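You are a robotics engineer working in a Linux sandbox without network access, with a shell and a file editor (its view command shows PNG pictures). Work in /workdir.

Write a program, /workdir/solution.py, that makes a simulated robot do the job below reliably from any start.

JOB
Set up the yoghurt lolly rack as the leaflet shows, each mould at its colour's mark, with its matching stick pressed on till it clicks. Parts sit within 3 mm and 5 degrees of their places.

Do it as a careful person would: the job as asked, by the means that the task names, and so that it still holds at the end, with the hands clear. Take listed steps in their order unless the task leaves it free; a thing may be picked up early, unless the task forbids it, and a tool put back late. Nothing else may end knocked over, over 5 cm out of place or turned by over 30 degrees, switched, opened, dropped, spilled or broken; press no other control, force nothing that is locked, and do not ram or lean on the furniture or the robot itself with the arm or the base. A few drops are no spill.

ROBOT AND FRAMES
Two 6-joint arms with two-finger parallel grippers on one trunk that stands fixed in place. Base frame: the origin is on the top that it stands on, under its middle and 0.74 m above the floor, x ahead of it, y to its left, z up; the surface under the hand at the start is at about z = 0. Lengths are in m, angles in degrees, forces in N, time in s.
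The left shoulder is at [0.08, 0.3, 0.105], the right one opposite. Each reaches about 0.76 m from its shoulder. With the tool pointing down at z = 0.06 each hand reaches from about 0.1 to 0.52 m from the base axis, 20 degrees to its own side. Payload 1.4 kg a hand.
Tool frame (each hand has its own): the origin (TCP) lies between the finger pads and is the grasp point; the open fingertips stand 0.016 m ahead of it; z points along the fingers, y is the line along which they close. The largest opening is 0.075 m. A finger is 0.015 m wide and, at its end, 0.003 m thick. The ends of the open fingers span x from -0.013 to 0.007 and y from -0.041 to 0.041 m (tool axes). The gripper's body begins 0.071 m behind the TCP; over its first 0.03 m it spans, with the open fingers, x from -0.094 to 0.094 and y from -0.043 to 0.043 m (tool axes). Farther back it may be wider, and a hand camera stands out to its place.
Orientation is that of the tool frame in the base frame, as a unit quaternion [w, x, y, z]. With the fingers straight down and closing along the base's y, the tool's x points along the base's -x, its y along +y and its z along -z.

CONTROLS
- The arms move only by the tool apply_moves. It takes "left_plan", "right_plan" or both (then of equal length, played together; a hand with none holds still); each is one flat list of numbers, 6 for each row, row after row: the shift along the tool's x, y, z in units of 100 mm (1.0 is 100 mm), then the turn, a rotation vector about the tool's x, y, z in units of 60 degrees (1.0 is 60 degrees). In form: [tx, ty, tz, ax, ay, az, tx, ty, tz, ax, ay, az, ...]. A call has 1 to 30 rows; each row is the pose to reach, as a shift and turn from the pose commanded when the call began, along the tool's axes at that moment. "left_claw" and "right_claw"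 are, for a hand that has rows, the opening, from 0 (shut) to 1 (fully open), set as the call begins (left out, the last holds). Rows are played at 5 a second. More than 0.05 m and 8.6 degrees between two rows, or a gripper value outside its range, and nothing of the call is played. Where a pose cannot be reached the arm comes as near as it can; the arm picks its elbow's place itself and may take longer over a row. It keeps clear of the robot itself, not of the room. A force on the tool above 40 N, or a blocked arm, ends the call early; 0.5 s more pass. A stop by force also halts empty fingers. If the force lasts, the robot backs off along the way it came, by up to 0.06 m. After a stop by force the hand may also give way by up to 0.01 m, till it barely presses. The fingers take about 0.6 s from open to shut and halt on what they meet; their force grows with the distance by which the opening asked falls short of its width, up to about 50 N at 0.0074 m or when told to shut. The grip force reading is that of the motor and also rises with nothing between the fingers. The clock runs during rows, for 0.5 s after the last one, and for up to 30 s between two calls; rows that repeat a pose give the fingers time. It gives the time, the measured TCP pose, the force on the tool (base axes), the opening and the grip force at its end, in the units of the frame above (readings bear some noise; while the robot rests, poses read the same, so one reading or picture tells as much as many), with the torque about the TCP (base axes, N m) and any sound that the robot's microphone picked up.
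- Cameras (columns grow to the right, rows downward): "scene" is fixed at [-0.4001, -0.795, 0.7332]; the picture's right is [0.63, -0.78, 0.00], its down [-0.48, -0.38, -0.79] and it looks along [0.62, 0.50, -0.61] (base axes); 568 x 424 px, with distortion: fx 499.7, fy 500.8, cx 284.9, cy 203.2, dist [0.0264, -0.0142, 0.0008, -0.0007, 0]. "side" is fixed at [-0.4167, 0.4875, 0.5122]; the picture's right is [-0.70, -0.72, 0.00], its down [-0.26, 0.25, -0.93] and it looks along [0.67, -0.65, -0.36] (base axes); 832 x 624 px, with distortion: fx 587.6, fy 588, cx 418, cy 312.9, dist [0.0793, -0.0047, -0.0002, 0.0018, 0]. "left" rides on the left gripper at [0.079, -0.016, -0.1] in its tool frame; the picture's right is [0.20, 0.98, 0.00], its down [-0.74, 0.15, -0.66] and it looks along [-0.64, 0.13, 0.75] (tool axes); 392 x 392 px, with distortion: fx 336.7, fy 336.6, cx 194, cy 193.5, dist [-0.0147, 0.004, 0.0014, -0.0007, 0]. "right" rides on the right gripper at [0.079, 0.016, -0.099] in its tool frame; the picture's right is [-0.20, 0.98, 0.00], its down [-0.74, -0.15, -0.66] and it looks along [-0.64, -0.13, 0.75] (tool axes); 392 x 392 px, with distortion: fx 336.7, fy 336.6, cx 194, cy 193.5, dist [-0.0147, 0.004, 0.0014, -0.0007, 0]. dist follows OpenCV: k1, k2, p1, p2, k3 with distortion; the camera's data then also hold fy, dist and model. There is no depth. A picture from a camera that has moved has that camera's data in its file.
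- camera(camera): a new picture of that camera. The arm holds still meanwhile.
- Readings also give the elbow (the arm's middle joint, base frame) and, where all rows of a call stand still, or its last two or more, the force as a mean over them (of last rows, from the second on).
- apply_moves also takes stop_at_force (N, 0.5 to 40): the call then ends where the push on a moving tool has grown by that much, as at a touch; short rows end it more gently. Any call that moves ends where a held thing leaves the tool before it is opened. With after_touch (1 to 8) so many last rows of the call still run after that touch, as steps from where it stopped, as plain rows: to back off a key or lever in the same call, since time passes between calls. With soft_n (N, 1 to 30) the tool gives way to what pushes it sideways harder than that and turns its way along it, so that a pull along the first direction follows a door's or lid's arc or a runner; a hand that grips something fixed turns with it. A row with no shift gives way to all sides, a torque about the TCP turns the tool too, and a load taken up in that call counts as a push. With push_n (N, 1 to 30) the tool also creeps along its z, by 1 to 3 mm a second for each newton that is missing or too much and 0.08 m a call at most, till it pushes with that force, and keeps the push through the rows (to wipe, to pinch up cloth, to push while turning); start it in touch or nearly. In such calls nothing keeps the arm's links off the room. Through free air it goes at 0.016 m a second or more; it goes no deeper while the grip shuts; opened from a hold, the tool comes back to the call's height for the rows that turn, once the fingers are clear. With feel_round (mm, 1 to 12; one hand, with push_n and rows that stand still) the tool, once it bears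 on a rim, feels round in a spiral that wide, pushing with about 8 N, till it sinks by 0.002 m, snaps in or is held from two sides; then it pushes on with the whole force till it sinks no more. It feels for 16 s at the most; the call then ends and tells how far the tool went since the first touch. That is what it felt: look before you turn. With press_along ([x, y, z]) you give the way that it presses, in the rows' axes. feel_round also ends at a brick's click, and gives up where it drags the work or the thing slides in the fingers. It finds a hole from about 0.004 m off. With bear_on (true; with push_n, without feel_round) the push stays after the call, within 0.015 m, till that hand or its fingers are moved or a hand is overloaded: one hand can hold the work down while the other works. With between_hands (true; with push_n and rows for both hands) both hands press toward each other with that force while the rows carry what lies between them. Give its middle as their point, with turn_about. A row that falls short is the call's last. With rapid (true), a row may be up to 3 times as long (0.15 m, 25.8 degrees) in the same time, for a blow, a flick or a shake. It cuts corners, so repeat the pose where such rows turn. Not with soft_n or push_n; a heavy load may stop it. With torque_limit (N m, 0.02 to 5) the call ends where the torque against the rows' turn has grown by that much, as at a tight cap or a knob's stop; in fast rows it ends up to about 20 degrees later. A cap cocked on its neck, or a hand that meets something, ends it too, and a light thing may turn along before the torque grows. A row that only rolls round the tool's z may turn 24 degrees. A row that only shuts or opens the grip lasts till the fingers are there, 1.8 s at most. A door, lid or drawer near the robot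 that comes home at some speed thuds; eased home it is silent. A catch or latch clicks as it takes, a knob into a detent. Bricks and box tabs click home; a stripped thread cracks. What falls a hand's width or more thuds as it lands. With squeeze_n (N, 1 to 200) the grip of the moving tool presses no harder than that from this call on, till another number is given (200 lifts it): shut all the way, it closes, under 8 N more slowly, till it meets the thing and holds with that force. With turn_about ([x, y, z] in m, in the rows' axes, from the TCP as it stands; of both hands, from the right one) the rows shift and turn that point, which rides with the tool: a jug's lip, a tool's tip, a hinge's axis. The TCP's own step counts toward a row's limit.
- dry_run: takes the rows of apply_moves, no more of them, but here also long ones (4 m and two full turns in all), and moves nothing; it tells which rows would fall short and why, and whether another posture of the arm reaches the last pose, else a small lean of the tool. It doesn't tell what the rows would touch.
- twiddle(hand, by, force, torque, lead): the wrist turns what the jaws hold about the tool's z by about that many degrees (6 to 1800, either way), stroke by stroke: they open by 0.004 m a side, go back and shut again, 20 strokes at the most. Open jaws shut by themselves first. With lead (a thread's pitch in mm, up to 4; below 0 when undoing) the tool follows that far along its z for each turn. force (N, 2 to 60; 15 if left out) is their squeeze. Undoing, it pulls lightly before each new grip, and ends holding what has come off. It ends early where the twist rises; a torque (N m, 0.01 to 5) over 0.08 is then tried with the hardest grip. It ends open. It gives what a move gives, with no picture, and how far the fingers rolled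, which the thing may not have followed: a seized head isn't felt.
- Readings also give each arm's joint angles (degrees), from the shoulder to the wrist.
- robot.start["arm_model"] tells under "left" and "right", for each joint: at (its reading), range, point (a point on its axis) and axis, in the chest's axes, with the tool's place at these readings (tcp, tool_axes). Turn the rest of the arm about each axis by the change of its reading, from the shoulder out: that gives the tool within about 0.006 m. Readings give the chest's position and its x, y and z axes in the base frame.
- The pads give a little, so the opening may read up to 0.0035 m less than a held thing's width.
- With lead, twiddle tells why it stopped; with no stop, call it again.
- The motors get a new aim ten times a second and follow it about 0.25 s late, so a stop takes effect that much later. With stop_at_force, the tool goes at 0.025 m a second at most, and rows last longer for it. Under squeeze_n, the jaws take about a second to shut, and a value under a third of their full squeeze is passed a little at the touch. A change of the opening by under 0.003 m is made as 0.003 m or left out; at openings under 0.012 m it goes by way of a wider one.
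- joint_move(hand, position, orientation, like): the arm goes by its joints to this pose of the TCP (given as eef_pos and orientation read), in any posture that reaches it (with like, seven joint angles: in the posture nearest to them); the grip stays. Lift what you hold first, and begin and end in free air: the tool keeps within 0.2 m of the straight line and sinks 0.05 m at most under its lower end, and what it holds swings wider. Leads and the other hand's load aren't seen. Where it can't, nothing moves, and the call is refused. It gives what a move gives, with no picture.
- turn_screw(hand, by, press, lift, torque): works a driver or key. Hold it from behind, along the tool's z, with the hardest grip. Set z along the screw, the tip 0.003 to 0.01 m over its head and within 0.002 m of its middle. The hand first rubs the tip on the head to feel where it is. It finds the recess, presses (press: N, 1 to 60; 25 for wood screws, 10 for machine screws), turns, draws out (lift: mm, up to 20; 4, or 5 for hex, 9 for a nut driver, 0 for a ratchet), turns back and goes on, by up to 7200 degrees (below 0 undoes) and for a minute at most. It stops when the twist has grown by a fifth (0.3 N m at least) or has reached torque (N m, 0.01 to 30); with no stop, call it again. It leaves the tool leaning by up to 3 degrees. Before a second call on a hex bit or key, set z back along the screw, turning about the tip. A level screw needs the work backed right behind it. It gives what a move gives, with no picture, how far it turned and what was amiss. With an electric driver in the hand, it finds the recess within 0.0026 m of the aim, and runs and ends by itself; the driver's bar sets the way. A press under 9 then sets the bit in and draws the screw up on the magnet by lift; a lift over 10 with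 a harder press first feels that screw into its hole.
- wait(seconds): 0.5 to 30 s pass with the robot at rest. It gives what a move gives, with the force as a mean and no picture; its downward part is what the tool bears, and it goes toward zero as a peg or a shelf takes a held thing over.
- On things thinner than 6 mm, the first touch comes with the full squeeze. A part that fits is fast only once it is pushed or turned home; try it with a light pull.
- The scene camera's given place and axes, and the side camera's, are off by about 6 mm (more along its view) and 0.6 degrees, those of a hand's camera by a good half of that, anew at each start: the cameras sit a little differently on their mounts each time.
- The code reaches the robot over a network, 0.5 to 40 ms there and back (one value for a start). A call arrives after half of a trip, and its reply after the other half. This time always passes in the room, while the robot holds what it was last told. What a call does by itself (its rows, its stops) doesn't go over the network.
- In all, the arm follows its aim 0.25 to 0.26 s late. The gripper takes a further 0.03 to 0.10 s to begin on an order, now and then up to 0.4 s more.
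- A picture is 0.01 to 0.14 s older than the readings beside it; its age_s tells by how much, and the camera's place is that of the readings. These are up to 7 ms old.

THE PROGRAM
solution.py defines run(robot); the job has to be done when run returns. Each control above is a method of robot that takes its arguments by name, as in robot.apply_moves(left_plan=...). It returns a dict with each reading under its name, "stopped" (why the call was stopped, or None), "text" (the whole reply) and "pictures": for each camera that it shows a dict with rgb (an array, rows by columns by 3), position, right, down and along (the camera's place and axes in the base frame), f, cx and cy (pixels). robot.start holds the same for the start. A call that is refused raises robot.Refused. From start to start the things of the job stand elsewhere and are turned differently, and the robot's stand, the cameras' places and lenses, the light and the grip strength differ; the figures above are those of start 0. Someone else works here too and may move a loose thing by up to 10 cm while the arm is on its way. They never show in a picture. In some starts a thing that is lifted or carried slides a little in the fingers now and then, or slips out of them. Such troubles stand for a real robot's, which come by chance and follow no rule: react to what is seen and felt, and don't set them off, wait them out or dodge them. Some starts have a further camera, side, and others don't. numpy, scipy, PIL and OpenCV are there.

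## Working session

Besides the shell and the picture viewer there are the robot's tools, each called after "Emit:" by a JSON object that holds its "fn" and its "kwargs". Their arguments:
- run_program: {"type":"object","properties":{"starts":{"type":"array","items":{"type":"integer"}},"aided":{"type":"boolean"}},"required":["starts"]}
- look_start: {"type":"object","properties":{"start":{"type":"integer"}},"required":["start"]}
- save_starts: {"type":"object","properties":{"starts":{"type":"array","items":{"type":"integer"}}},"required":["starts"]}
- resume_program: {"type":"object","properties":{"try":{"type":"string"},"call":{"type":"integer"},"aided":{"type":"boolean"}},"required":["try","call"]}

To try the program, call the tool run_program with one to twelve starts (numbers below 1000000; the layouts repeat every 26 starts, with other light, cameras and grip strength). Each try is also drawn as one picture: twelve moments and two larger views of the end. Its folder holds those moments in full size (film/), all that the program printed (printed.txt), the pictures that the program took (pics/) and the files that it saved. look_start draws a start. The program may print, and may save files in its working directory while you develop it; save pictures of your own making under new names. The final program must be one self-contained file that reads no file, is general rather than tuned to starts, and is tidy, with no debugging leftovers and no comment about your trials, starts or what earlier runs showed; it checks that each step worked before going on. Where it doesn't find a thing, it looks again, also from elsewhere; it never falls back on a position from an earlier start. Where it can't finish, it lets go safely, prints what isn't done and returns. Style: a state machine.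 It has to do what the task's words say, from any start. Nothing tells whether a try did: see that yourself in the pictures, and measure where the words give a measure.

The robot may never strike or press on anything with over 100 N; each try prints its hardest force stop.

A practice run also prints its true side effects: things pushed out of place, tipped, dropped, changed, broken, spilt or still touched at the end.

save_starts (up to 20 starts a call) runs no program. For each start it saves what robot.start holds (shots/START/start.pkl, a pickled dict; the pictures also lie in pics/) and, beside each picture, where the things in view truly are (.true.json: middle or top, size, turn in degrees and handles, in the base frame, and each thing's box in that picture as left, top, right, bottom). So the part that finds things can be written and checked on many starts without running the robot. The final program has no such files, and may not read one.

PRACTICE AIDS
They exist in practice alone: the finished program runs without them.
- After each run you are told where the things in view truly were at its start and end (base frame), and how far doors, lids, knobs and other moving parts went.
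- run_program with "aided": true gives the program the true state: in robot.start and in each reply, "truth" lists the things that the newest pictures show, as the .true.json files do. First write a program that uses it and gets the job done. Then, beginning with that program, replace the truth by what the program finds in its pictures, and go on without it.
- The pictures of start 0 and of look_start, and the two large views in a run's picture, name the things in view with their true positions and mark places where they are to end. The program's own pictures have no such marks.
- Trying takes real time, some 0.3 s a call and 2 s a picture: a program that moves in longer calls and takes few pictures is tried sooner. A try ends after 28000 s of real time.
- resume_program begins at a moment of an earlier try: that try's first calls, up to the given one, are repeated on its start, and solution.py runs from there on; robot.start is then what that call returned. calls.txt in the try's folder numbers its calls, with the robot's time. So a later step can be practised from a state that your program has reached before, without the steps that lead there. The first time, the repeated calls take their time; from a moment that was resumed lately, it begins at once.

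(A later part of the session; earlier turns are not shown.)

```bash
cd /workdir && cat src/55_grasps.py src/25_arm.py
```

```text
# --------------------------------------------------------------------------
# Grasps, and plans that bring a part to its goal: straight there, or with a
# new grasp after a stopover on the table or in the other hand.
# --------------------------------------------------------------------------

APPROACH = 30 * MM  # the straight way in to a grasp, and out of it
OPEN_BY, RELEASE_BY = 14 * MM, 7 * MM
STOPOVER_COST, HANDOVER_COST = 3.0, 3.0
SKEWS = [0] + [6] * 3 + [12] * 8 + [18] * 24  # degrees, for the rounds of a search for a pick
INSERTION = {"plate": 24 * MM, "mould": 59 * MM, "stick": 61 * MM}
STOPOVERS = {"mould": [rest for rest, _, _ in RESTS["mould"][:2]], "stick": [rest for rest, _, _ in RESTS["stick"][1:3]]}
ACROSS, ALONG, UPRIGHT = shift(), turn(Z, np.pi / 2), turn(X, np.pi / 2)  # how the jaws close

# The tool's pose in a part's axes, the width between the pads, a cost, whether the grasp
# is fit to put the part into the rack, and how askew the jaws come at it for want of room.
GRASP = np.dtype([("pose", float, (4, 4)), ("width", float), ("cost", float), ("exact", bool),
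                  ("skew", float, (4, 4))])


def grasps(point, jaws, width, depths, cost, exact=False, leans=None):
    """Grasps at a point, which lies so deep behind the fingertips, at many leans."""
    leans = leans or (range(-120, 121, 6) if exact else range(-180, 180, 8))
    return np.array([
        (shift(*np.multiply(point, MM)) @ jaws @ turn(Z, flip) @ turn(Y, np.pi + lean * DEG)
         @ shift(z=(depth - 16) * MM), width * MM, cost + (depths[0] - depth) / 20, exact, shift())
        for depth in depths for flip in (0, np.pi) for lean in leans], GRASP)


GRASPS = {
    "plate": np.concatenate([grasps((x, 0, 4), ACROSS, 58, [11], abs(x) / 25, True, range(-40, 41, 8))
                             for x in (0, -20, 20, -40, 40)]),
    "mould": np.concatenate([
        grasps((0, 0, 70), ACROSS, 26, [13], 0, True), grasps((0, 0, 76), ACROSS, 27, [9], 0.3, True),
        grasps((0, 0, 70), ALONG, 47, [13], 0, True), grasps((0, 0, 76), ALONG, 48, [9], 0.3, True),
        grasps((0, 0, 45), ALONG, 43, [9], 0.7), grasps((0, 0, 45), ACROSS, 24, [13], 0.7),
        grasps((0, 0, 18), ALONG, 40, [7], 0.7), grasps((0, 0, 18), ACROSS, 21, [13], 0.7)]),
    "stick": np.concatenate([
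        grasps((0, 0, 24), ACROSS, 8, [13], 0, True), grasps((0, 0, 29), ACROSS, 8, [7], 0.4, True),
        grasps((0, 0, 24), ALONG, 21, [13], 0, True), grasps((0, 0, 28), ALONG, 21, [10, 6], 0.3, True),
        grasps((0, 0, 34), ACROSS, 8, [6], 1.2, True), grasps((0, 0, 34), ALONG, 21, [6], 1.2, True),
        grasps((0, 0, 1.8), ALONG, 55.6, [10, 5], 1), grasps((0, 0, -32), ACROSS, 3.4, [13], 0.2),
        grasps((0, 0, -24), ALONG, 12, [9, 5], 0.8), grasps((0, 0, -42), ALONG, 12, [8], 1.2),
        *[grasps((x, 0, -1.4), UPRIGHT, 10, [3], 2) for x in (-18, 18)]]),
}


def meeting_poses(count=2500):
    """Poses in the air between the arms, turned every way."""
    random = np.random.default_rng(0)
    spots = random.uniform((0.22, -0.12, 0.19), (0.38, 0.12, 0.3), (count, 3))
    yaw, roll = random.uniform(-np.pi, np.pi, (2, count))
    return shift(*spots.T) @ turn(Z, yaw) @ turn(X, np.arccos(random.uniform(-1, 1, count))) @ turn(Z, roll)


MEETINGS = meeting_poses()


def load_of(thing, grip):
    balls = BALLS[thing.kind]
    return np.c_[apply(grip, balls[:, :3]), balls[:, 3]]


def lift_of(thing, pose):
    """How far a part has to rise straight up before it is free."""
    return INSERTION[thing.kind] if pose[Z, Z] > 0.7 else 12 * MM


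def crowding(first, second):
    """What it costs for two hands to be this near each other, for each pair of their poses."""
    a, b = (apply(poses, ROUGH_HAND[:, :3]).reshape(-1, 3).astype(np.float32) for poses in (first, second))
    apart = np.sqrt(np.abs((a ** 2).sum(1)[:, None] + (b ** 2).sum(1) - 2 * a @ b.T))
    apart = apart.reshape(len(first), len(ROUGH_HAND), len(second), len(ROUGH_HAND))
    radii = ROUGH_HAND[:, 3].astype(np.float32)
    room = ((apart - radii[:, None, None]).min(1) - radii).min(2)
    return np.where(room > 2 * MM, 3 * ramp(room, 18 * MM, 2 * MM), np.inf)


def cheapest(options):
    return min(options, key=lambda option: option[0].min())


class Planner:
    """Plans for one part. Costs are arrays with a row for each arm and a column for each grasp."""

    def __init__(self, world, thing, failures=()):
        self.world, self.thing, self.grasps = world, thing, GRASPS[thing.kind].copy()
        if thing.holder:
            self.grasps = np.append(self.grasps, thing.grasp)
            self.grasps["pose"][-1] = inverse(thing.grip)
        self.none = np.full((len(world.arms), len(self.grasps)), np.inf)
        self.random = np.random.default_rng(len(failures))
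        self.fees = np.tile(self.grasps["cost"], (len(world.arms), 1))
        for arm, pose in failures:  # grasps like one that has failed give way to others
            likeness = (self.grasps["pose"][:, :3, :3] * pose[:3, :3]).sum((1, 2))
            self.fees[world.arms.index(arm)] += 1.2 * ramp(likeness, 1 + 2 * np.cos(15 * DEG), 3)

    def costs(self, pose, rise, opening, before, skews=shift(), more=()):
        """Adds what each grasp costs for the part at this pose; infinite where it cannot be done."""
        costs, poses = self.none.copy(), pose @ self.grasps["pose"] @ skews
        for arm, row, earlier in zip(self.world.arms, costs, before):
            chosen = np.flatnonzero(np.isfinite(earlier) & arm.angles(poses, 0)[1])
            tools = poses[chosen]
            tools = np.stack([tools, tools @ shift(z=-APPROACH / 2), tools @ shift(z=-APPROACH),
                              shift(z=rise / 2) @ tools, shift(z=rise) @ tools], 1)
            q, possible = arm.angles(tools, 1)
            possible = possible.all(1) & (np.abs(q - q[:, :1]).max((1, 2)) < 1)
            widths = self.grasps["width"][chosen]
            for width in np.unique(widths[possible]):
                these = possible & (widths == width)
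                entering = Space(self.world, arm, min(width + opening, OPEN), but=[self.thing],
                                 more=[*self.thing.boxes(pose), *more], alone=True)
                rising = Space(self.world, arm, width, but=[self.thing], alone=True)
                room = np.minimum(entering.clearance(q[these, :3].reshape(-1, 6)).reshape(-1, 3).min(1),
                                  rising.clearance(q[these, 3:].reshape(-1, 6)).reshape(-1, 2).min(1))
                fold = beside_upper_arm(arm.chain(q[these], LINKS), HAND_EXTREMES).min(1)
                row[chosen[these]] = (np.where(room > 1 * MM, 2 * ramp(room, 3.5 * MM, 1 * MM), np.inf)
                                      + 1.5 * ramp(slack(q[these]).min(1), 8 * DEG, 0)
                                      + 6 * ramp(fold, 76 * MM, 52 * MM))
        return costs + before

    def picks(self, pose, before, skews=shift()):
        return self.costs(pose, lift_of(self.thing, pose), OPEN_BY, before, skews)

    def obstructed(self, goal):
        """Whether a stray part lies where this one has to go in."""
        balls = np.vstack([load_of(self.thing, shift(z=height) @ goal) for height in (0, 0.03, 0.06)])
        strays = [other for other in self.world.moulds + self.world.sticks
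                  if other is not self.thing and not other.missing and not other.fitted]
        return any((Boxes(stray.boxes()).distances(balls[:, :3]) < balls[:, 3] - 3 * MM).any() for stray in strays)

    def placings(self, goal):
        if self.obstructed(goal):
            return self.none
        leans = np.arccos(np.clip(-self.grasps["pose"][:, Z, Z], -1, 1))
        downward = -(self.grasps["pose"] @ self.world.arms[0].mount)[:, Z, Z]  # of the camera's view
        costs = (leans / (50 * DEG)) ** 2 + 1.5 * ramp(downward, 0.5, 0.05)
        before = np.where(self.grasps["exact"], costs, self.none)
        return self.costs(goal, INSERTION[self.thing.kind], RELEASE_BY, before)

    def passes(self, onward):
        """What it should cost to go on from each grasp, if the other hand takes the part over."""
        costs, poses = self.none.copy(), self.grasps["pose"]
        for row, later in zip(costs, (onward + self.fees)[::-1] if self.thing.colour else ()):
            chosen = np.flatnonzero(later < later.min() + 2.5)
            chosen = chosen[::len(chosen) // 120 + 1]
            row[:] = (crowding(poses, poses[chosen]) + later[chosen]).min(1, initial=np.inf)
        return costs + HANDOVER_COST

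    def starts(self):
        """The grasps in which the part can leave where it is."""
        best = self.none.copy()
        if self.thing.holder:
            best[self.world.arms.index(self.thing.holder), -1] = 0
        for degrees in SKEWS:
            if best.min() < 1 + degrees / 4:
                break
            angles = self.random.normal(size=(2, len(self.grasps))) * degrees * DEG
            skews = turn(X, angles[0]) @ turn(Z, angles[1])
            costs = self.picks(self.thing.pose, self.fees + np.hypot(*angles) / (6 * DEG), skews)
            better = costs.min(0) < best.min(0)
            best[:, better], self.grasps["skew"][better] = costs[:, better], skews[better]
        return best

    def bounds(self, poses, costs):
        """A quick lower bound on the cost of using any of the grasps at each of the poses."""
        best = np.full(len(poses), np.inf)
        heights = apply(poses[0] @ self.grasps["pose"], HAND_EXTREMES[:, :3])[..., 2] - HAND_EXTREMES[:, 3]
        for arm, row in zip(self.world.arms, np.where(heights.min(1) > 2 * MM, costs, np.inf)):
            chosen = np.argsort(row)[:min(np.isfinite(row).sum(), 40)]
            _, possible = arm.angles(shift(z=0.02) @ poses[:, None] @ self.grasps["pose"][chosen], 0)
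            best = np.minimum(best, np.where(possible, row[chosen], np.inf).min(1, initial=np.inf))
        return best

    def free_spots(self, rest):
        """Poses in which the part could rest on the table, and how cramped it is there."""
        world = self.world
        spots = grid(world.leaflet.pose, (-0.6, 0.6), (-0.5, 0.1), 0.035)
        spots = spots[(spots[:, 0] > 0.08) & world.within_reach(spots, 0.52)]
        room = Boxes(world.boxes([self.thing])).distances(np.c_[spots, np.full(len(spots), 0.01)]).min(0)
        least = 0.055 if rest[Z, Z] > 0.9 else 0.07
        spots, room = spots[room > least], room[room > least]
        angles = np.arange(0, 360, 20) * DEG
        poses = flat(spots[:, :1], spots[:, 1:], angles) @ rest
        return poses.reshape(-1, 4, 4), np.repeat(ramp(room, least + 0.05, least), len(angles))

    def stopovers(self, starts, onward, goal):
        """Options to set the part down on the table, and to take it anew."""
        onward, options = onward + self.fees, []
        limit = onward.min() + 4 * STOPOVER_COST
        for rest, flip in itertools.product(STOPOVERS[self.thing.kind], (shift(), HALF_TURN)):
            poses, cramped = self.free_spots(rest @ flip)
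            detours = cramped + np.linalg.norm(poses[:, :3, 3] - goal[:3, 3], axis=1) + STOPOVER_COST
            bounds = self.bounds(poses, starts) + detours + np.minimum(self.bounds(poses, onward), limit)
            for index in np.argsort(bounds + 2 * self.random.random(len(poses)))[:30]:
                costs = self.picks(poses[index], starts) if np.isfinite(bounds[index]) else self.none
                if np.isfinite(costs).any():
                    later = min(self.picks(poses[index], onward).min(), limit)
                    options.append((costs + detours[index] + later, poses[index]))
            if options:
                break
        return options

    def handovers(self, onward):
        """Options for the other hand to take the held part."""
        thing, giver = self.thing, self.thing.holder
        q, _ = giver.angles(MEETINGS @ inverse(thing.grip))
        chosen = np.flatnonzero(slack(q) > 10 * DEG)
        space = Space(self.world, giver, giver.gap, load_of(thing, thing.grip), alone=True)
        chosen = chosen[space.clearance(q[chosen]) > 25 * MM]
        before = onward + self.fees + HANDOVER_COST + crowding(self.grasps["pose"][-1:], self.grasps["pose"])
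        before[self.world.arms.index(giver)] = np.inf
        before[before > before.min() + 2.5] = np.inf
        efforts = travel(q[chosen], giver.q) + self.random.random(len(chosen))
        order = chosen[np.argsort(self.bounds(MEETINGS[chosen], before) + efforts)[:60]] if len(chosen) else ()
        options = ((self.costs(MEETINGS[at], 0, OPEN_BY, before, more=giver.boxes(q[at])), MEETINGS[at])
                   for at in order)
        return itertools.islice((option for option in options if np.isfinite(option[0]).any()), 6)

    def plan_stopover(self):
        """Like `plan`, for a part that is only to be set down somewhere."""
        options = self.stopovers(self.starts(), np.zeros(self.none.shape), self.thing.pose)
        return self.first_move(options or [(self.none, None)])

    def first_move(self, options):
        costs, pose = cheapest(options)
        arm, grasp = np.unravel_index(costs.argmin(), costs.shape)
        return costs.min(), self.world.arms[arm], self.grasps[grasp], pose

    def plan(self, goals, setbacks=0):
        """The next move of the cheapest plan: its cost, the arm, the grasp and where the part goes.

        The more setbacks there have been, the sooner the part is set down for a new grasp.
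        """
        starts, placings = self.starts(), [self.placings(goal) for goal in goals]
        options = [(starts + costs, goal) for costs, goal in zip(placings, goals)]
        finals = np.min(placings, 0)
        passes = self.passes(finals)
        passes = np.minimum(passes, self.passes(passes))
        if not self.thing.holder:
            options.append((starts + passes, None))
        elif (starts + passes).min() < (starts + finals).min():
            options += self.handovers(np.minimum(finals, passes))
        options = [(costs + setbacks ** 2, pose) for costs, pose in options]
        if self.thing.colour and cheapest(options)[0].min() > starts.min() + STOPOVER_COST + 1.5:
            options += self.stopovers(starts, np.minimum(finals, passes), goals[0])
        return self.first_move(options)


# --------------------------------------------------------------------------
# An arm: its ideal kinematics, its errors, and the room that it takes up.
# --------------------------------------------------------------------------

UPPER_ARM, FOREARM, WRIST = 0.264, (-0.06, 0.245), 0.074
SHOULDER = (0.02, 0.105)
AXES = (Z, Y, Y, Y, X, Z)
LINKS = (shift(), shift(SHOULDER[0], 0, SHOULDER[1]), shift(z=UPPER_ARM),
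         shift(FOREARM[0], 0, FOREARM[1]), shift(z=WRIST), shift(), shift(0.044, 0, 0.1663))
LOWER_LIMITS = np.array([-145, -86, 5, -87, -87, -117]) * DEG
UPPER_LIMITS = np.array([145, 116, 172, 87, 87, 117]) * DEG
STRAIGHT_ELBOW = 8 * DEG - np.arctan2(*FOREARM)
MASSES = ((1, 1.47, (0, 0, 0.132)), (2, 0.98, (-0.03, 0, 0.122)), (3, 0.47, (0, 0, 0.059)),
          (5, 1.05, (0.002, 0, 0.045)))  # link, kg, centre
OPEN = 0.075

# An arm's errors: a twist before each joint and before the tool, the camera's
# place on its mount, each joint's give under load, and the first joint's play.
TWISTS, MOUNT, GIVE, PLAY, ERROR_COUNT = slice(0, 42), slice(42, 48), slice(48, 54), 54, 55
USUAL_ERRORS = np.r_[np.zeros(48), np.array([0, 0.02, 0.2, 0.2, 0.8, 0, -0.08]) * DEG]
ERROR_SPREAD = np.r_[
    spread((0.7, 0.7, 2.2), (2, 2, 2)), np.tile(spread((0.4, 2.2, 0.4), 1.5), 3),
    spread((2.2, 0.4, 0.4), 1.5), spread((0.4, 0.4, 2.2), 1.5), spread(0.2, 1),
    spread(0.5, (3, 3, 5)), np.array([0.001, 0.08, 0.2, 0.3, 0.5, 0.3, 0.06]) * DEG]

# Balls that cover the links, and the hand in the tool's axes, with some room to spare.
LINK_BALLS = (
    (1, beads((0, 0, 0, 52), (0, 0, 264, 52), 6)),
    (2, np.vstack([beads((-52, 0, 5, 54), (-60, 0, 200, 42), 5), beads((-60, 0, 245, 48), 0, 1)])),
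    (3, np.vstack([beads((0, 0, 74, 41), (-60, 0, 74, 41), 3), beads((-45, 0, 30, 35), 0, 1)])),
    (6, np.vstack([beads((-44, 0, -135, 35), (-44, 0, -108, 35), 2), beads((0, 0, -125, 11), (50, 0, -112, 11), 3),
                   beads((-80, 0, -97, 20), 0, 1)]
        + [beads((x, -41, -78, 11), (x, 41, -78, 11), 5) for x in (-85, -57, -30, -5)])),
)
CAMERA_BALL = 24 * MM
COARSE_BALLS = (*LINK_BALLS[:3], (6, np.array([(-44, 0, -90, 75), (79, 0, -99, 40), (-10, 0, -25, 65)]) * MM))
COARSE_RADII = np.concatenate([balls[:, 3] for _, balls in COARSE_BALLS])
FINGER_BALLS = np.vstack([
    beads((3.5, 1.6, 14.5, 1.7), (-6, 1.6, 14.5, 1.7), 3), beads((6, 2.3, 7, 2.5), (5, 3.6, -10, 3.8), 4),
    beads((-11, 2, 6, 2.2), (-25, 2.8, -11, 3), 3), beads((-33, 4, -22, 4), (-62, 7, -50, 8), 4),
    beads((1, 5, -20, 6), (-4, 9, -46, 10), 3), beads((-17, 4, -24, 5), (-33, 8, -44, 9), 2),
    beads((-4, 12, -61, 12), (-78, 12, -61, 12), 5), beads((-89, 5, -58, 5.5), (-89, 17, -58, 5.5), 2)])
ROUGH_HAND = np.array([(0, 0, 5, 13), (-12, 0, -16, 20), (-8, 0, -48, 28), (-50, 0, -52, 28), (-15, 0, -85, 42),
                       (-70, 0, -85, 42), (-44, 0, -160, 50), (35, 0, -115, 14), (79, 0, -99, 28)]) * MM
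HAND_EXTREMES = mirrored(np.array([(0, 0, 15, 1), (79, 0, -99, 14), (-89, 20, -58, 6), (-80, 0, -97, 20),
                                   (-85, 41, -78, 11), (-5, 41, -78, 11)]) * MM, Y)


def finger_balls(gap):
    return mirrored(FINGER_BALLS + [0, gap / 2, 0, 0], Y)


def slack(q):
    """How far postures are from the ends of the joints' ranges."""
    nearest = np.minimum(q - LOWER_LIMITS, UPPER_LIMITS - q).min(-1)
    return np.minimum(nearest, q[..., 2] - STRAIGHT_ELBOW)


def beside_upper_arm(frames, balls):
    """How far balls in the tool's axes are from the axis of the upper arm."""
    x, y, z = np.moveaxis(apply(inverse(frames[1]) @ frames[6], balls[:, :3]), -1, 0)
    return (np.sqrt(x ** 2 + y ** 2 + (z - np.clip(z, 0, UPPER_ARM)) ** 2) - balls[:, 3]).min(-1)


def camera_pose(picture):
    left, _, right = np.linalg.svd(np.array([picture[axis] for axis in ("right", "down", "along")]).T)
    pose = shift(*picture["position"])
    pose[:3, :3] = left @ right
    return pose


class Arm:
    """Joint angles are those that the motors read; poses are true ones."""

    def __init__(self, side, start):
        self.side = side
        self.foot = shift(*start["arm_model"][side]["point"][0][:2])
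        self.swing_sign = start["arm_model"][side]["axis"][0][Z]
        self.given_mount = inverse(self.read_pose(start)) @ camera_pose(start["pictures"][side])
        self.q, self.sweep = np.zeros(6), 0.0
        self.held = None
        self.offering = None  # the grasp and the grip in which it holds a part out for the other hand
        self.strain = np.zeros(6)  # by how much its joints have been told to press on
        self.set_errors(USUAL_ERRORS)
        self.read(start)

    def set_errors(self, errors):
        self.errors = errors
        twists = errors[TWISTS].reshape(-1, 6)
        self.links = [link @ from_twist(twist) for link, twist in zip(LINKS, twists)]
        self.offsets = twists[np.arange(6), AXES]
        self.mount = self.given_mount @ from_twist(errors[MOUNT])

    def read_pose(self, reply):
        w, *vector = reply[self.side + "_orientation"]
        rotation = unit(np.array(vector)) * 2 * np.arctan2(np.linalg.norm(vector), w)
        return from_twist(np.r_[rotation, reply[self.side + "_eef_pos"]])

    def read(self, reply):
        self.reading = self.read_pose(reply)
        q = self.ideal_angles(self.reading, self.swing_sign * reply[self.side + "_joint angles"][0] * DEG)
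        if abs(q[0] - self.q[0]) > 0.3 * DEG:
            self.sweep = np.sign(q[0] - self.q[0])
        self.q = q
        self.gap = reply[self.side + "_finger_gap"]
        self.force = np.array(reply[self.side + "_contact_force"])

    def chain(self, q, links):
        frames, frame = [], self.foot
        for index, axis in enumerate(AXES):
            frame = frame @ links[index] @ turn(axis, q[..., index])
            frames.append(frame)
        return frames + [frame @ links[-1]]

    def ideal_pose(self, q):
        return self.chain(q, LINKS)[-1]

    def ideal_angles(self, pose, known_swing=None):
        """Closed-form inverse kinematics; an arm that falls short has a straight elbow."""
        wrist = inverse(self.foot) @ pose @ inverse(LINKS[-1])
        swing = np.arctan2(wrist[..., Y, 3], wrist[..., X, 3])
        if known_swing is not None and np.cos(swing - known_swing) < 0:  # the wrist is behind the axis
            swing -= np.copysign(np.pi, swing)
        local = turn(Z, -swing) @ wrist
        lean = -np.arcsin(np.clip(local[..., 1, 2], -1, 1))
        pitch = np.arctan2(local[..., 0, 2], local[..., 2, 2]) % (2 * np.pi)
        rest = turn(X, -lean) @ turn(Y, -pitch) @ local
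        out = local[..., X, 3] - SHOULDER[0] - WRIST * np.sin(pitch)
        up = local[..., Z, 3] - SHOULDER[1] - WRIST * np.cos(pitch)
        forearm = np.hypot(*FOREARM)
        bend = np.arccos(np.clip((out ** 2 + up ** 2 - UPPER_ARM ** 2 - forearm ** 2)
                                 / (2 * UPPER_ARM * forearm), -1, 1))
        shoulder = np.arctan2(out, up) - np.arctan2(forearm * np.sin(bend),
                                                    UPPER_ARM + forearm * np.cos(bend))
        elbow = bend - np.arctan2(*FOREARM)
        return np.stack([swing, shoulder, elbow, pitch - shoulder - elbow, lean,
                         np.arctan2(rest[..., 1, 0], rest[..., 0, 0])], -1)

    def loads(self, q):
        """The torque of gravity about each joint."""
        frames = self.chain(q, LINKS)
        torques = np.zeros(np.shape(q))
        for link, mass, centre in MASSES:
            point = frames[link] @ np.r_[centre, 1]
            for joint in range(1, link + 1):
                lever, axis = point - frames[joint][..., 3], frames[joint][..., AXES[joint]]
                torques[..., joint] += 9.81 * mass * (lever[..., 0] * axis[..., 1]
                                                      - lever[..., 1] * axis[..., 0])
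        return torques

    def frames(self, q, sweep=0.0, loads=None):
        bent = q + self.errors[GIVE] * (self.loads(q) if loads is None else loads)
        bent[..., 0] += self.errors[PLAY] * sweep
        return self.chain(bent, self.links)

    def pose(self, q=None):
        return (self.frames(self.q, self.sweep) if q is None else self.frames(q))[-1]

    def angles(self, pose, rounds=2):
        """The readings at which the tool truly has this pose, and whether it can."""
        aim = self.ideal_angles(pose)
        q = aim - self.offsets
        for _ in range(rounds):
            q = q + np.clip(aim - self.ideal_angles(self.pose(q)), -0.1, 0.1)
        return q, (slack(q) > 0) & (aim[..., 2] > STRAIGHT_ELBOW)

    def camera_jacobian(self, q, sweep, loads):
        """The camera's true pose, and how it moves in its own axes with each error."""
        frames = self.frames(q, sweep, loads)
        camera = frames[-1] @ self.mount
        back = inverse(camera)
        blocks = [adjoint(back @ frame @ link) for frame, link in zip([self.foot] + frames, self.links)]
        joints = np.stack([block[:, axis] for block, axis in zip(blocks, AXES)], 1)
        return camera, np.hstack(blocks + [np.eye(6), joints * loads, joints[:, :1] * sweep])

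    def bodies(self, gap):
        """The groups of balls that make up the arm, each with the link that carries it."""
        camera = np.r_[self.given_mount[:3, 3], CAMERA_BALL][None]
        return [*LINK_BALLS, (6, camera), (6, finger_balls(gap))]

    def centres(self, q):
        """Where the coarse balls are in these postures."""
        frames = self.frames(q)
        return np.concatenate([apply(frames[link], balls[:, :3]) for link, balls in COARSE_BALLS], -2)

    def boxes(self, q=None):
        """The arm as it stands, or in this posture."""
        frames = self.frames(self.q if q is None else q)
        return [(shift(*centre), np.zeros(3), radius) for link, balls in self.bodies(self.gap)
                for centre, radius in zip(apply(frames[link], balls[:, :3]), balls[:, 3])]

    def distances(self, postures, other, route):
        """For each of its postures, how near the other arm comes along a route."""
        apart = self.centres(postures)[:, :, None, None] - other.centres(route)
        return (np.linalg.norm(apart, axis=-1) - COARSE_RADII[:, None, None] - COARSE_RADII).min((1, 2, 3))
```

```bash
cd /workdir && cat src/10_geometry.py src/20_parts.py src/40_world.py
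```

```text
"""Assembles the yoghurt lolly rack: plate on its posts, five moulds, five sticks.

The arms' readings are off by degrees, so every picture of a known part also
calibrates the arm that took it. Parts are found by fitting their outlines,
grasps and paths are planned against the parts found, and a state machine
checks each step before it takes the next.
"""
import itertools

import cv2
import numpy as np

# --------------------------------------------------------------------------
# Rigid motions. Poses are 4 x 4 matrices; a twist is (rotation, shift).
# --------------------------------------------------------------------------

DEG = np.pi / 180
MM = 1e-3
X, Y, Z = 0, 1, 2


def shift(x=0.0, y=0.0, z=0.0):
    x, y, z = np.broadcast_arrays(x, y, z)
    pose = np.tile(np.eye(4), x.shape + (1, 1))
    pose[..., 0, 3], pose[..., 1, 3], pose[..., 2, 3] = x, y, z
    return pose


def turn(axis, angle):
    angle = np.asarray(angle, float)
    i, j = (axis + 1) % 3, (axis + 2) % 3
    pose = np.tile(np.eye(4), angle.shape + (1, 1))
    pose[..., i, i] = pose[..., j, j] = np.cos(angle)
    pose[..., j, i] = np.sin(angle)
    pose[..., i, j] = -pose[..., j, i]
    return pose


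def flat(x, y, yaw, z=0.0):
    return shift(x, y, z) @ turn(Z, yaw)


def inverse(pose):
    result = np.array(pose)
    result[..., :3, :3] = np.swapaxes(pose[..., :3, :3], -1, -2)
    result[..., :3, 3:] = -result[..., :3, :3] @ pose[..., :3, 3:]
    return result


def apply(pose, points):
    return np.asarray(points) @ np.swapaxes(pose[..., :3, :3], -1, -2) + (
        pose[..., None, :3, 3] if pose.ndim > 2 else pose[:3, 3])


def from_twist(twist):
    pose = shift(*twist[3:])
    pose[:3, :3] = cv2.Rodrigues(np.array(twist[:3], float))[0]
    return pose


def to_twist(pose):
    r = pose[:3, :3]
    axis = np.array([r[2, 1] - r[1, 2], r[0, 2] - r[2, 0], r[1, 0] - r[0, 1]]) / 2
    sine, cosine = np.linalg.norm(axis), (np.trace(r) - 1) / 2
    if cosine < -0.9:
        return np.r_[cv2.Rodrigues(np.array(r))[0].ravel(), pose[:3, 3]]
    return np.r_[axis * np.arctan2(sine, cosine) / max(sine, 1e-12), pose[:3, 3]]


def adjoint(pose):
    """Takes twists from the axes of `pose` to those of its parent."""
    r, (x, y, z) = pose[:3, :3], pose[:3, 3]
    result = np.zeros((6, 6))
    result[:3, :3] = result[3:, 3:] = r
    result[3:, :3] = np.array([[0, -z, y], [z, 0, -x], [-y, x, 0]]) @ r
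    return result


def difference(a, b):
    """The distance and the angle between two poses."""
    twist = to_twist(inverse(a) @ b)
    return np.linalg.norm(twist[3:]), np.linalg.norm(twist[:3])


def between(a, b, share):
    return a @ from_twist(to_twist(inverse(a) @ b) * share)


def heading(pose):
    return np.arctan2(pose[1, 0], pose[0, 0])


def spread(degrees, millimetres):
    """The six standard deviations of a twist."""
    return np.r_[np.broadcast_to(degrees, 3) * DEG, np.broadcast_to(millimetres, 3) * MM]


def ramp(value, low, high):
    return np.clip((value - low) / (high - low), 0, 1)


def unit(vectors):
    return vectors / np.maximum(np.linalg.norm(vectors, axis=-1, keepdims=True), 1e-12)



def cross(a, b):
    return a[..., [1, 2, 0]] * b[..., [2, 0, 1]] - a[..., [2, 0, 1]] * b[..., [1, 2, 0]]


def rotation_of(pose):
    return shift(*-pose[:3, 3]) @ pose


class Boxes:
    """A set of boxes with rounded corners."""

    def __init__(self, boxes):
        self.backs = inverse(np.array([pose for pose, _, _ in boxes]))
        self.halves = np.array([half for _, half, _ in boxes])
        self.radii = np.array([radius for _, _, radius in boxes])

    def distances(self, points, chosen=slice(None)):
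        """Signed distances, one row for each chosen box."""
        beyond = np.abs(apply(self.backs[chosen], points)) - self.halves[chosen, None]
        x, y, z = np.moveaxis(beyond, -1, 0)
        outside = np.sqrt(np.maximum(x, 0) ** 2 + np.maximum(y, 0) ** 2 + np.maximum(z, 0) ** 2)
        inside = np.minimum(np.maximum(np.maximum(x, y), z), 0)
        return outside + inside - self.radii[chosen, None]

    def hide(self, eye, points, margin=1 * MM):
        """Which points lie in or behind a box, as seen from the eye."""
        origins = apply(self.backs, eye[None])
        steps = apply(self.backs, points) - origins + 1e-12
        halves = (self.halves + 0.85 * self.radii[:, None] + margin)[:, None] * np.sign(steps)
        enter, leave = ((-halves - origins) / steps).max(-1), ((halves - origins) / steps).min(-1)
        return ((enter < leave) & (enter < 1) & (enter > 0)).any(0)


# --------------------------------------------------------------------------
# The parts, drawn in millimetres. x is a part's long side and z points up.
# --------------------------------------------------------------------------

COLOURS = ("pink", "orange", "yellow", "brown", "blue")  # along the plate's x
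PITCH = 64 * MM
SLOTS = {colour: (index - 2) * PITCH for index, colour in enumerate(COLOURS)}
PLATE_ON_REST, PLATE_ON_POSTS, PLATE_THICKNESS = 14 * MM, 50 * MM, 8 * MM
POCKET_FLOOR = 6 * MM
MOULD_HEIGHT = 85 * MM
BLOCK_HEIGHT = 56 * MM
PLUG_DEPTH = 6.5 * MM
LEAFLET_LEAN = 30 * DEG
SHEET = shift(z=5 * MM) @ turn(X, np.pi / 2 - LEAFLET_LEAN) @ shift(y=0.1485)  # in the leaflet
HALF_TURN = turn(Z, np.pi)


def box(size, centre, lean=0.0, radius=0.0):
    """A box with rounded corners: its pose, its half sizes and its radius."""
    return turn(X, lean) @ shift(*np.multiply(centre, MM)), np.multiply(size, MM / 2), radius * MM


def corners_of(part):
    pose, half, _ = part
    return apply(pose, half * list(itertools.product((-1, 1), repeat=3)))


def ring(length, width, radius, z, steps=4):
    angles = (np.arange(4)[:, None] + np.linspace(0, 1, steps)) * np.pi / 2
    corners = np.array([(1, 1), (-1, 1), (-1, -1), (1, -1)])[:, None] * [
        length / 2 - radius, width / 2 - radius]
    points = (corners + radius * np.stack([np.cos(angles), np.sin(angles)], -1)).reshape(-1, 2)
    return np.c_[points, np.full(len(points), z)] * MM


def beads(start, end, count):
    """A row of balls (x, y, z, radius)."""
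    return np.linspace(start, end, count) * MM


def mirrored(balls, *axes):
    for axis in axes:
        balls = np.vstack([balls, balls * np.where(np.arange(4) == axis, -1, 1)])
    return np.unique(balls, axis=0)


BOXES = {
    "mould": [box((43, 23, 42), (0, 0, 21)), box((48.5, 27.2, 43), (0, 0, 63.5))],
    "stick": [box((55.6, 34.3, 3.6), (0, 0, 1.8)), box((44, 21, 6.5), (0, 0, -3.25)),
              box((12, 3.4, 50), (0, 0, -30.6)), box((21, 7.7, 36), (0, 0, 21.5))],
    "plate": [box((374, 58, 8), (0, 0, 4))],
    "base": [box((380, 90, 6), (0, 0, 3)), box((320, 40, 14), (0, 0, 7))]
            + [box(size, (x, 0, size[2] / 2)) for x in (-174, 174)
               for size in ((18, 18, 50), (8, 8, 66))],
    "rest": [box((10, 80, 14), (x, 0, 7)) for x in (-97, 97)],
    "block": [box((150, 190, 56), (0, 0, 28))],
    "leaflet": [box((420, 40, 297), (0, 20, 148.5), lean=-LEAFLET_LEAN),
                box((420, 150, 60), (0, 118, 30)), box((4000, 400, 4000), (0, 400, 0))],
}

BALLS = {
    "mould": mirrored(np.vstack([beads((9, 0, 10, 10), (11, 0, 72, 13.5), 6),
                                 beads((21, 10, 82, 3), (15.5, 6.5, 3, 3), 2)]), X, Y),
    "stick": mirrored(np.vstack([beads((24, 13, 1.8, 3), (0, 14, 1.8, 3), 3),
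                                 beads((25, 0, 1.8, 3), (14, 0, -1, 6), 2),
                                 beads((3, 0, -12, 3), (2, 0, -53, 3), 5),
                                 beads((6, 0, 12, 4), (6, 0, 35.5, 4), 3)]), X, Y),
    "plate": mirrored(np.vstack([beads((0, y, 4, 4), (183, y, 4, 4), 14)
                                 for y in (0, 12, 25)]), X, Y),
}

# Convex pieces, whose joint outline is what a camera sees of a part.
PIECES = {
    "mould": [np.vstack([ring(37.4, 19.4, 5, 0), ring(48.5, 27.2, 6.9, 84.6)])],
    "stick": [np.vstack([ring(55.6, 34.3, 8.2, 0), ring(55.6, 34.3, 8.2, 3.6)]),
              np.vstack([ring(44.9, 21.9, 4, 0), ring(39.3, 18.5, 4, -6.5)]),
              np.vstack([ring(12.1, 3.4, 1.5, 0, 2), ring(12.1, 3.4, 1.5, -51.6, 2),
                         ring(8, 2.4, 1, -55.6, 2)]),
              np.vstack([ring(18.1, 7.9, 2.5, 3.6, 3), ring(21.9, 7.7, 2.5, 35.4, 3),
                         ring(15.6, 6.3, 2, 39.5, 3)])],
}

MARKS = {colour: [ring(53, 13, 0, 8, 1) + [x, 0.0216, 0],
                  np.vstack([ring(53, 1, 0, z, 1) for z in (0, 8)]) + [x, -0.029, 0]]
         for colour, x in SLOTS.items()}

FINGER = np.array([(4.8, 0.3, 16.3), (5.9, 2.6, 15.8), (-6.5, -0.2, 14.9), (8.9, -0.1, 8.3),
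                   (6.1, 7.3, -11.2), (-25.9, 0.7, -7.3), (10.2, 4.3, -68), (5.3, 25.3, -54.5),
                   (-67.1, 2.7, -54.4), (4.4, 25.5, -68)]) * MM


def finger_pieces(gap):
    fingers = [(FINGER + [0, gap / 2, 0]) * [1, side, 1] for side in (1, -1)]
    return [piece for finger in fingers for piece in (finger[:6], finger[3:])]


# The camera pole in the middle of the robot, and the foot of each arm.
STAND = [box((0, 0, 90), (0, 0, 0), radius=52),
         (turn(Y, -21 * DEG) @ shift(z=0.5), np.array([0, 0, 0.42]), 0.035)]
FOOT = [box((0, 0, 120), (0, 0, 20), radius=42), box((80, 200, 6), (0, 0, 3)),
        box((0, 0, 0), (0, 0, 98), radius=65)]


# --------------------------------------------------------------------------
# What is known of the room. The arms' errors and the places of the things are
# adjusted together, so that they explain all pictures taken so far.
# --------------------------------------------------------------------------

LEVEL = spread((0.1, 0.1, 30), (50, 50, 0.2))  # how well a resting place is known, in room axes
ROUGHLY_LEVEL = spread((4, 4, 30), (50, 50, 2))
PICTURE_NOISE = spread(0.12, 0.4)  # of an arm's pose, beyond its modelled errors
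FIT_NOISE = spread(0.12, 0.15)
NUDGE = spread(0.5, 0.8)  # what a thing may have moved by unnoticed
JUST_PUT = spread((2, 2, 3), (2, 2, 3))
PUSHED = spread((4, 4, 6), (6, 6, 4))
# How well a grip is known, in the tool's axes: once seen, just taken, and after a slip.
HOLDS = (spread(0.15, 0.15), spread((0.8, 1.5, 0.8), (0.8, 0.5, 0.8)), spread((5, 10, 5), (6, 1, 7)))
PICTURES_KEPT = 18
SURELY_GONE = 3  # misses


class Place:
    """Where a thing rests for a while. Its twists are in room axes, about its origin."""

    def __init__(self, pose, doubt):
        self.pose, self.first_guess, self.doubt = pose, pose, doubt
        self.columns = None

    def drift(self):
        turned = to_twist(self.pose @ inverse(self.first_guess))[:3]
        return np.r_[turned, self.pose[:3, 3] - self.first_guess[:3, 3]]


class Thing:
    def __init__(self, kind, colour=None):
        self.kind, self.colour = kind, colour
        self.name = f"{colour} {kind}" if colour else kind
        self.model = model_of(kind, colour)
        self.place = None  # while it rests somewhere known
        self.holder = self.grasp = None  # while it is held: the arm, and the grasp that it took
        self.grip = None  # its pose in the tool's axes
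        self.fit = None  # the latest good one
        self.misses = 0  # how many pictures in a row should have shown it, and did not
        self.fitted = False  # it sits where it belongs
        self.clicked = False  # a stick has snapped onto its mould

    @property
    def pose(self):
        return self.holder.pose() @ self.grip if self.holder else self.place.pose

    @property
    def lost(self):
        return self.misses >= (SURELY_GONE if self.fitted else 1)

    @property
    def missing(self):
        return not self.holder and (self.lost or not self.place)

    def shown_in(self, view):
        return self.fit is not None and self.fit.view is view

    def seen_in(self, view):
        """Its pose as this view shows it, or else as all views do."""
        return self.fit.room_pose() if self.shown_in(view) else self.pose

    def boxes(self, pose=None):
        pose = self.pose if pose is None else pose
        return [(pose @ part, half, radius) for part, half, radius in BOXES[self.kind]]


class World:
    def __init__(self, start):
        self.arms = [Arm(side, start) for side in ("left", "right")]
        self.plate, self.base, self.rest, self.block, self.leaflet = (
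            Thing(kind) for kind in ("plate", "base", "rest", "block", "leaflet"))
        self.moulds = [Thing("mould", colour) for colour in COLOURS]
        self.sticks = [Thing("stick", colour) for colour in COLOURS]
        self.things = [self.plate, self.base, self.rest, self.block, self.leaflet,
                       *self.moulds, *self.sticks]
        for index, arm in enumerate(self.arms):
            arm.columns = np.arange(ERROR_COUNT) + index * ERROR_COUNT
        self.views, self.places = [], []
        self.covariance = np.diag(np.tile(ERROR_SPREAD, 2) ** 2)

    def put(self, thing, pose, doubt, fit=None):
        """Gives a thing a new place, near this pose and as the fit shows it."""
        former, thing.place, thing.fit, thing.misses = thing.place, Place(pose, doubt), None, 0
        thing.place.columns = len(self.covariance) + np.arange(6)
        self.places.append(thing.place)
        self.covariance = np.pad(self.covariance, (0, 6))
        self.covariance[-6:, -6:] = np.diag(np.minimum(doubt, spread(4, 5)) ** 2)
        if fit:
            thing.place.pose, thing.fit = fit.room_pose(), fit
            self.record(fit, thing.place)
            self.adjust(2)
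        if thing is self.plate and thing.fitted:  # the rack moves as a whole
            for part in [self.base] + [part for part in self.moulds + self.sticks if part.fitted]:
                self.put(part, thing.pose @ inverse(former.pose) @ part.pose, JUST_PUT)

    def support_of(self, thing):
        if thing.kind == "stick":
            return self.moulds[COLOURS.index(thing.colour)]
        return self.plate if thing.kind == "mould" else self.base

    def goals(self, thing):
        """The poses in which a part sits as the leaflet shows."""
        support = self.support_of(thing)
        support = self.goals(support)[0] if thing.clicked else support.pose
        if thing.kind == "plate":
            goal = support @ shift(z=PLATE_ON_POSTS)
            return [goal if goal[:3, X] @ self.leaflet.pose[:3, X] > 0 else goal @ HALF_TURN]
        goal = support @ (shift(z=MOULD_HEIGHT) if thing.kind == "stick"
                          else shift(SLOTS[thing.colour], 0, POCKET_FLOOR - PLATE_ON_POSTS))
        return [goal, goal @ HALF_TURN]

    def nearest_goal(self, thing):
        return min(self.goals(thing), key=lambda goal: difference(goal, thing.pose)[1])

    def buried(self, thing):
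        """Whether a thing is mostly hidden by the part that has been put on it."""
        return any((part.fitted or part.clicked) and self.support_of(part) is thing
                   for part in (self.plate, *self.sticks))

    def other(self, arm):
        return self.arms[arm is self.arms[0]]

    def take(self, thing, arm, grasp, grip):
        arm.held, thing.holder, thing.grasp, thing.place = thing, arm, grasp, None
        thing.grip, thing.fit, thing.misses, thing.fitted, arm.offering = grip, None, 0, False, None

    def let_go(self, thing, pose, doubt=JUST_PUT, fit=None):
        thing.holder.held, thing.holder = None, None
        self.put(thing, pose, doubt, fit)

    def hold_out(self, thing, view):
        """From now on a held part counts as resting in the air, where this view shows it."""
        thing.holder.offering = thing.grasp, thing.grip
        self.let_go(thing, thing.pose, PUSHED, thing.fit if thing.shown_in(view) else None)

    def aim_error(self, view):
        """How far off the direction of a view may be."""
        slopes, columns = view.jacobian[:3], view.arm.columns
        return np.sqrt(np.trace(slopes @ self.covariance[np.ix_(columns, columns)] @ slopes.T))

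    def on_table(self, points):
        depth = apply(inverse(self.leaflet.pose), points)[..., 1] if self.leaflet.place else 0
        return (depth < 0.22) & (depth > -0.65) & self.within_reach(points[..., :2], 0.85)

    def promise(self, points):
        """How likely a thing is to lie at each of these points: most of all in the open, near the rack."""
        if not self.leaflet.place:
            return np.ones(len(points))
        furniture = [part for thing in (self.leaflet, self.block) if thing.place for part in thing.boxes()]
        free = Boxes(furniture).distances(points).min(0) > 0
        nearness = ramp(np.linalg.norm(points - self.rest.pose[:3, 3], axis=1), 0.75, 0.5)
        return self.on_table(points) * (0.05 + 0.95 * free * nearness)

    def within_reach(self, spots, reach):
        return np.min([np.linalg.norm(spots - arm.foot[:2, 3], axis=-1) for arm in self.arms], 0) < reach

    def boxes(self, but=(), mover=None):
        """The room's furniture, the robot's stand, and all things at rest."""
        boxes = STAND + [(arm.foot @ pose, half, radius) for arm in self.arms if arm is not mover
                         for pose, half, radius in FOOT]
        return boxes + [part for thing in self.things if thing.place and thing not in but
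                        for part in thing.boxes()]

    def blockers(self, view, thing):
        but = (thing, self.rest, self.base) if thing is self.plate else (thing,)
        held = view.arm.held.boxes() if view.arm.held not in (None, thing) else []
        return Boxes(self.boxes(but) + held + view.arm_boxes)

    def slopes(self, view, pose):
        """How a pose in the view changes with the camera's twist and with that of its place."""
        return -adjoint(inverse(pose) @ view.pose), adjoint(inverse(rotation_of(pose)))

    def fit_at(self, view, thing, pose, doubt=None):
        """Fits a thing at its place or, given a doubt, at a pose that is only supposed."""
        by_camera, by_place = self.slopes(view, pose)
        slopes, columns = by_camera @ view.jacobian, view.arm.columns
        if doubt is None:
            slopes, columns, doubt = np.c_[slopes, by_place], np.r_[columns, thing.place.columns], NUDGE
        covariance = (slopes @ self.covariance[np.ix_(columns, columns)] @ slopes.T
                      + by_camera * PICTURE_NOISE ** 2 @ by_camera.T + by_place * doubt ** 2 @ by_place.T)
        return Fit(view, thing.model, inverse(view.pose) @ pose, covariance,
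                   self.blockers(view, thing), self.coloured(view, thing.colour, thing))

    def coloured(self, view, colour, but=None):
        """The pixels in which the known things of a colour should show."""
        mask = np.zeros(view.size[::-1], np.uint8)
        for thing in self.things:
            if colour and thing is not but and (thing.holder or thing.place and not thing.lost):
                pieces = MARKS[colour] if thing is self.plate else PIECES[thing.kind] if thing.colour == colour else []
                mask |= shadow(view, thing.pose, pieces) if pieces else 0
        return mask

    def fit_held(self, view, thing, grip, doubt):
        slopes = adjoint(inverse(grip))
        return Fit(view, thing.model, inverse(view.arm.mount) @ grip, slopes * doubt ** 2 @ slopes.T,
                   self.blockers(view, thing), self.coloured(view, thing.colour, thing))

    def sight_held(self, view, thing):
        """Fits the thing in the hand that took the picture, supposing no more slip than it takes."""
        *fits, slipped = (self.fit_held(view, thing, thing.grip, doubt) for doubt in HOLDS[thing.fit is None:])
        best = max(fit.share for fit in fits)
        fit = next((fit for fit in fits if fit.good(max(best - 0.12, 0.45))), fits[-1])
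        if slipped.good(max(0.8, fit.share + 0.2) if fit.good(0.45) else 0.6):
            fit = slipped
        thing.misses = int(fit.absent() and slipped.absent())
        if fit.good(0.5):
            thing.fit, thing.grip = fit, view.arm.mount @ fit.pose
        return fit

    def add_view(self, picture, arm):
        view = View(picture, arm, self.other(arm).boxes() + arm.boxes()[:len(LINK_BALLS[0][1])])
        earlier = [other for other in self.views if other.arm is arm and abs(other.gap - view.gap) < 0.02]
        self.views.append(view)
        for old in self.views[:-PICTURES_KEPT]:
            old.forget_picture()
        if arm.held is None and len(earlier) < 4:
            columns, slopes = arm.columns[MOUNT], adjoint(arm.mount)
            covariance = slopes @ self.covariance[np.ix_(columns, columns)] @ slopes.T
            fit = Fit(view, Outline(finger_pieces(view.gap), "dark"), inverse(arm.mount),
                      covariance + np.diag(spread(0.3, 0.5) ** 2))
            if fit.good(0.45):
                self.record(fit, None)
                self.adjust()
        view.cover_gripper()
        self.mask_wood(view)
        return view

    def mask_wood(self, view):
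        for thing in (self.block, self.rest):
            if thing.place:
                view.discount_wood(shadow(view, shift(), [corners_of(part) for part in thing.boxes()]))

    def record(self, fit, place):
        """Keeps a fit of the thing at this place, or of the fingers, for the adjustment."""
        noise = FIT_NOISE * (1 if place else 3)
        blur = np.eye(6) + fit.root[:, :6] * noise ** 2 @ fit.root[:, :6].T
        root = np.linalg.solve(np.linalg.cholesky(blur), fit.root)
        fit.view.sightings.append((place, inverse(fit.pose), root))
        fit.view.weight = None

    def sight(self, view, thing):
        """Looks for a thing at its place; returns the fit, good or not."""
        fit = self.fit_at(view, thing, thing.place.pose)
        if fit.good() and not any(place is thing.place for place, _, _ in view.sightings):
            self.record(fit, thing.place)
            thing.fit, thing.misses = fit, 0
        return fit

    def update(self, view):
        """Fits the things that a new view should show."""
        if view.arm.held:
            self.sight_held(view, view.arm.held)
        fits = {}
        for thing in self.things:
            if thing.place and thing.model and not self.buried(thing):
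                fits[thing] = self.sight(view, thing)
                if fits[thing].good() and self.aim_error(view) > 0.7 * DEG:
                    self.adjust(2)
        for thing, fit in fits.items():
            if not fit.good(0.7) and not self.follow(view, thing, fit):
                thing.misses += fit.absent()
        if view.sightings:
            self.adjust()

    def follow(self, view, thing, fit):
        """Moves a thing to where a close view shows it far better than at its place."""
        awaited = view.arm.held and self.support_of(view.arm.held) is thing
        if thing is self.leaflet or thing.colour and thing.fitted and not awaited:
            return False
        if thing is self.plate and any(part.fitted and part.shown_in(view) for part in self.moulds + self.sticks):
            return False
        if fit.count < 50 or fit.pose[2, 3] > 0.35 or self.aim_error(view) > 0.4 * DEG:
            return False
        on_the_level = thing.place.doubt is LEVEL or not thing.colour
        doubt = LEVEL if on_the_level else PUSHED
        wider = self.fit_at(view, thing, thing.pose, np.minimum(doubt, PUSHED))
        better = wider.good(max(0.75, fit.share + 0.25 if fit.surprise < 5 else 0)) and wider.count >= 50
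        if better:
            view.sightings = [sighting for sighting in view.sightings if sighting[0] is not thing.place]
            self.put(thing, thing.pose, doubt, wider)
        return better

    def equations(self, view):
        """A view's whitened misfits, their slopes, and the unknowns that these belong to."""
        count = len(view.sightings)
        misfits, slopes = np.zeros(6 * count), np.zeros((6 * count, ERROR_COUNT + 6 * count))
        shared, columns = np.zeros((6 * count, 6)), [view.arm.columns]
        for index, (place, back, root) in enumerate(view.sightings):
            rows = slice(6 * index, 6 * index + 6)
            if place:
                by_camera, by_place = self.slopes(view, place.pose)
                pose, shared[rows] = inverse(view.pose) @ place.pose, root[:, :6] @ by_camera
                slopes[rows, :ERROR_COUNT] = shared[rows] @ view.jacobian
                slopes[rows, ERROR_COUNT + rows.start:][:, :6] = root[:, :6] @ by_place
            else:
                pose = inverse(view.arm.mount)
                slopes[rows, MOUNT] = -root[:, :6] @ adjoint(view.arm.mount)
            columns.append(place.columns if place else np.full(6, -1))
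            misfits[rows] = root @ np.r_[to_twist(back @ pose), 1]
        whiten = np.linalg.inv(np.linalg.cholesky(np.eye(6 * count) + shared * PICTURE_NOISE ** 2 @ shared.T))
        columns = np.concatenate(columns)
        return whiten @ misfits, whiten @ slopes[:, columns >= 0], columns[columns >= 0]

    def adjust(self, rounds=1):
        doubts = np.concatenate([ERROR_SPREAD] * 2 + [place.doubt for place in self.places])
        for _ in range(rounds):
            drifts = [arm.errors - USUAL_ERRORS for arm in self.arms] + [p.drift() for p in self.places]
            normal, gradient = np.diag(doubts ** -2.0), np.concatenate(drifts) / doubts ** 2
            for view in self.views:
                if view.sightings:
                    misfits, slopes, columns = self.equations(view)
                    view.weight = 1 / (1 + np.mean(misfits ** 2) / 4) if view.weight else 1.0
                    normal[np.ix_(columns, columns)] += view.weight * slopes.T @ slopes
                    gradient[columns] += view.weight * slopes.T @ misfits
            self.covariance = np.linalg.inv(normal)
            step = -self.covariance @ gradient
            for arm in self.arms:
                arm.set_errors(arm.errors + step[arm.columns])
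            for place in self.places:
                place.pose = shift(*place.pose[:3, 3]) @ from_twist(step[place.columns]) @ rotation_of(place.pose)
            for view in self.views:
                view.refresh()
```

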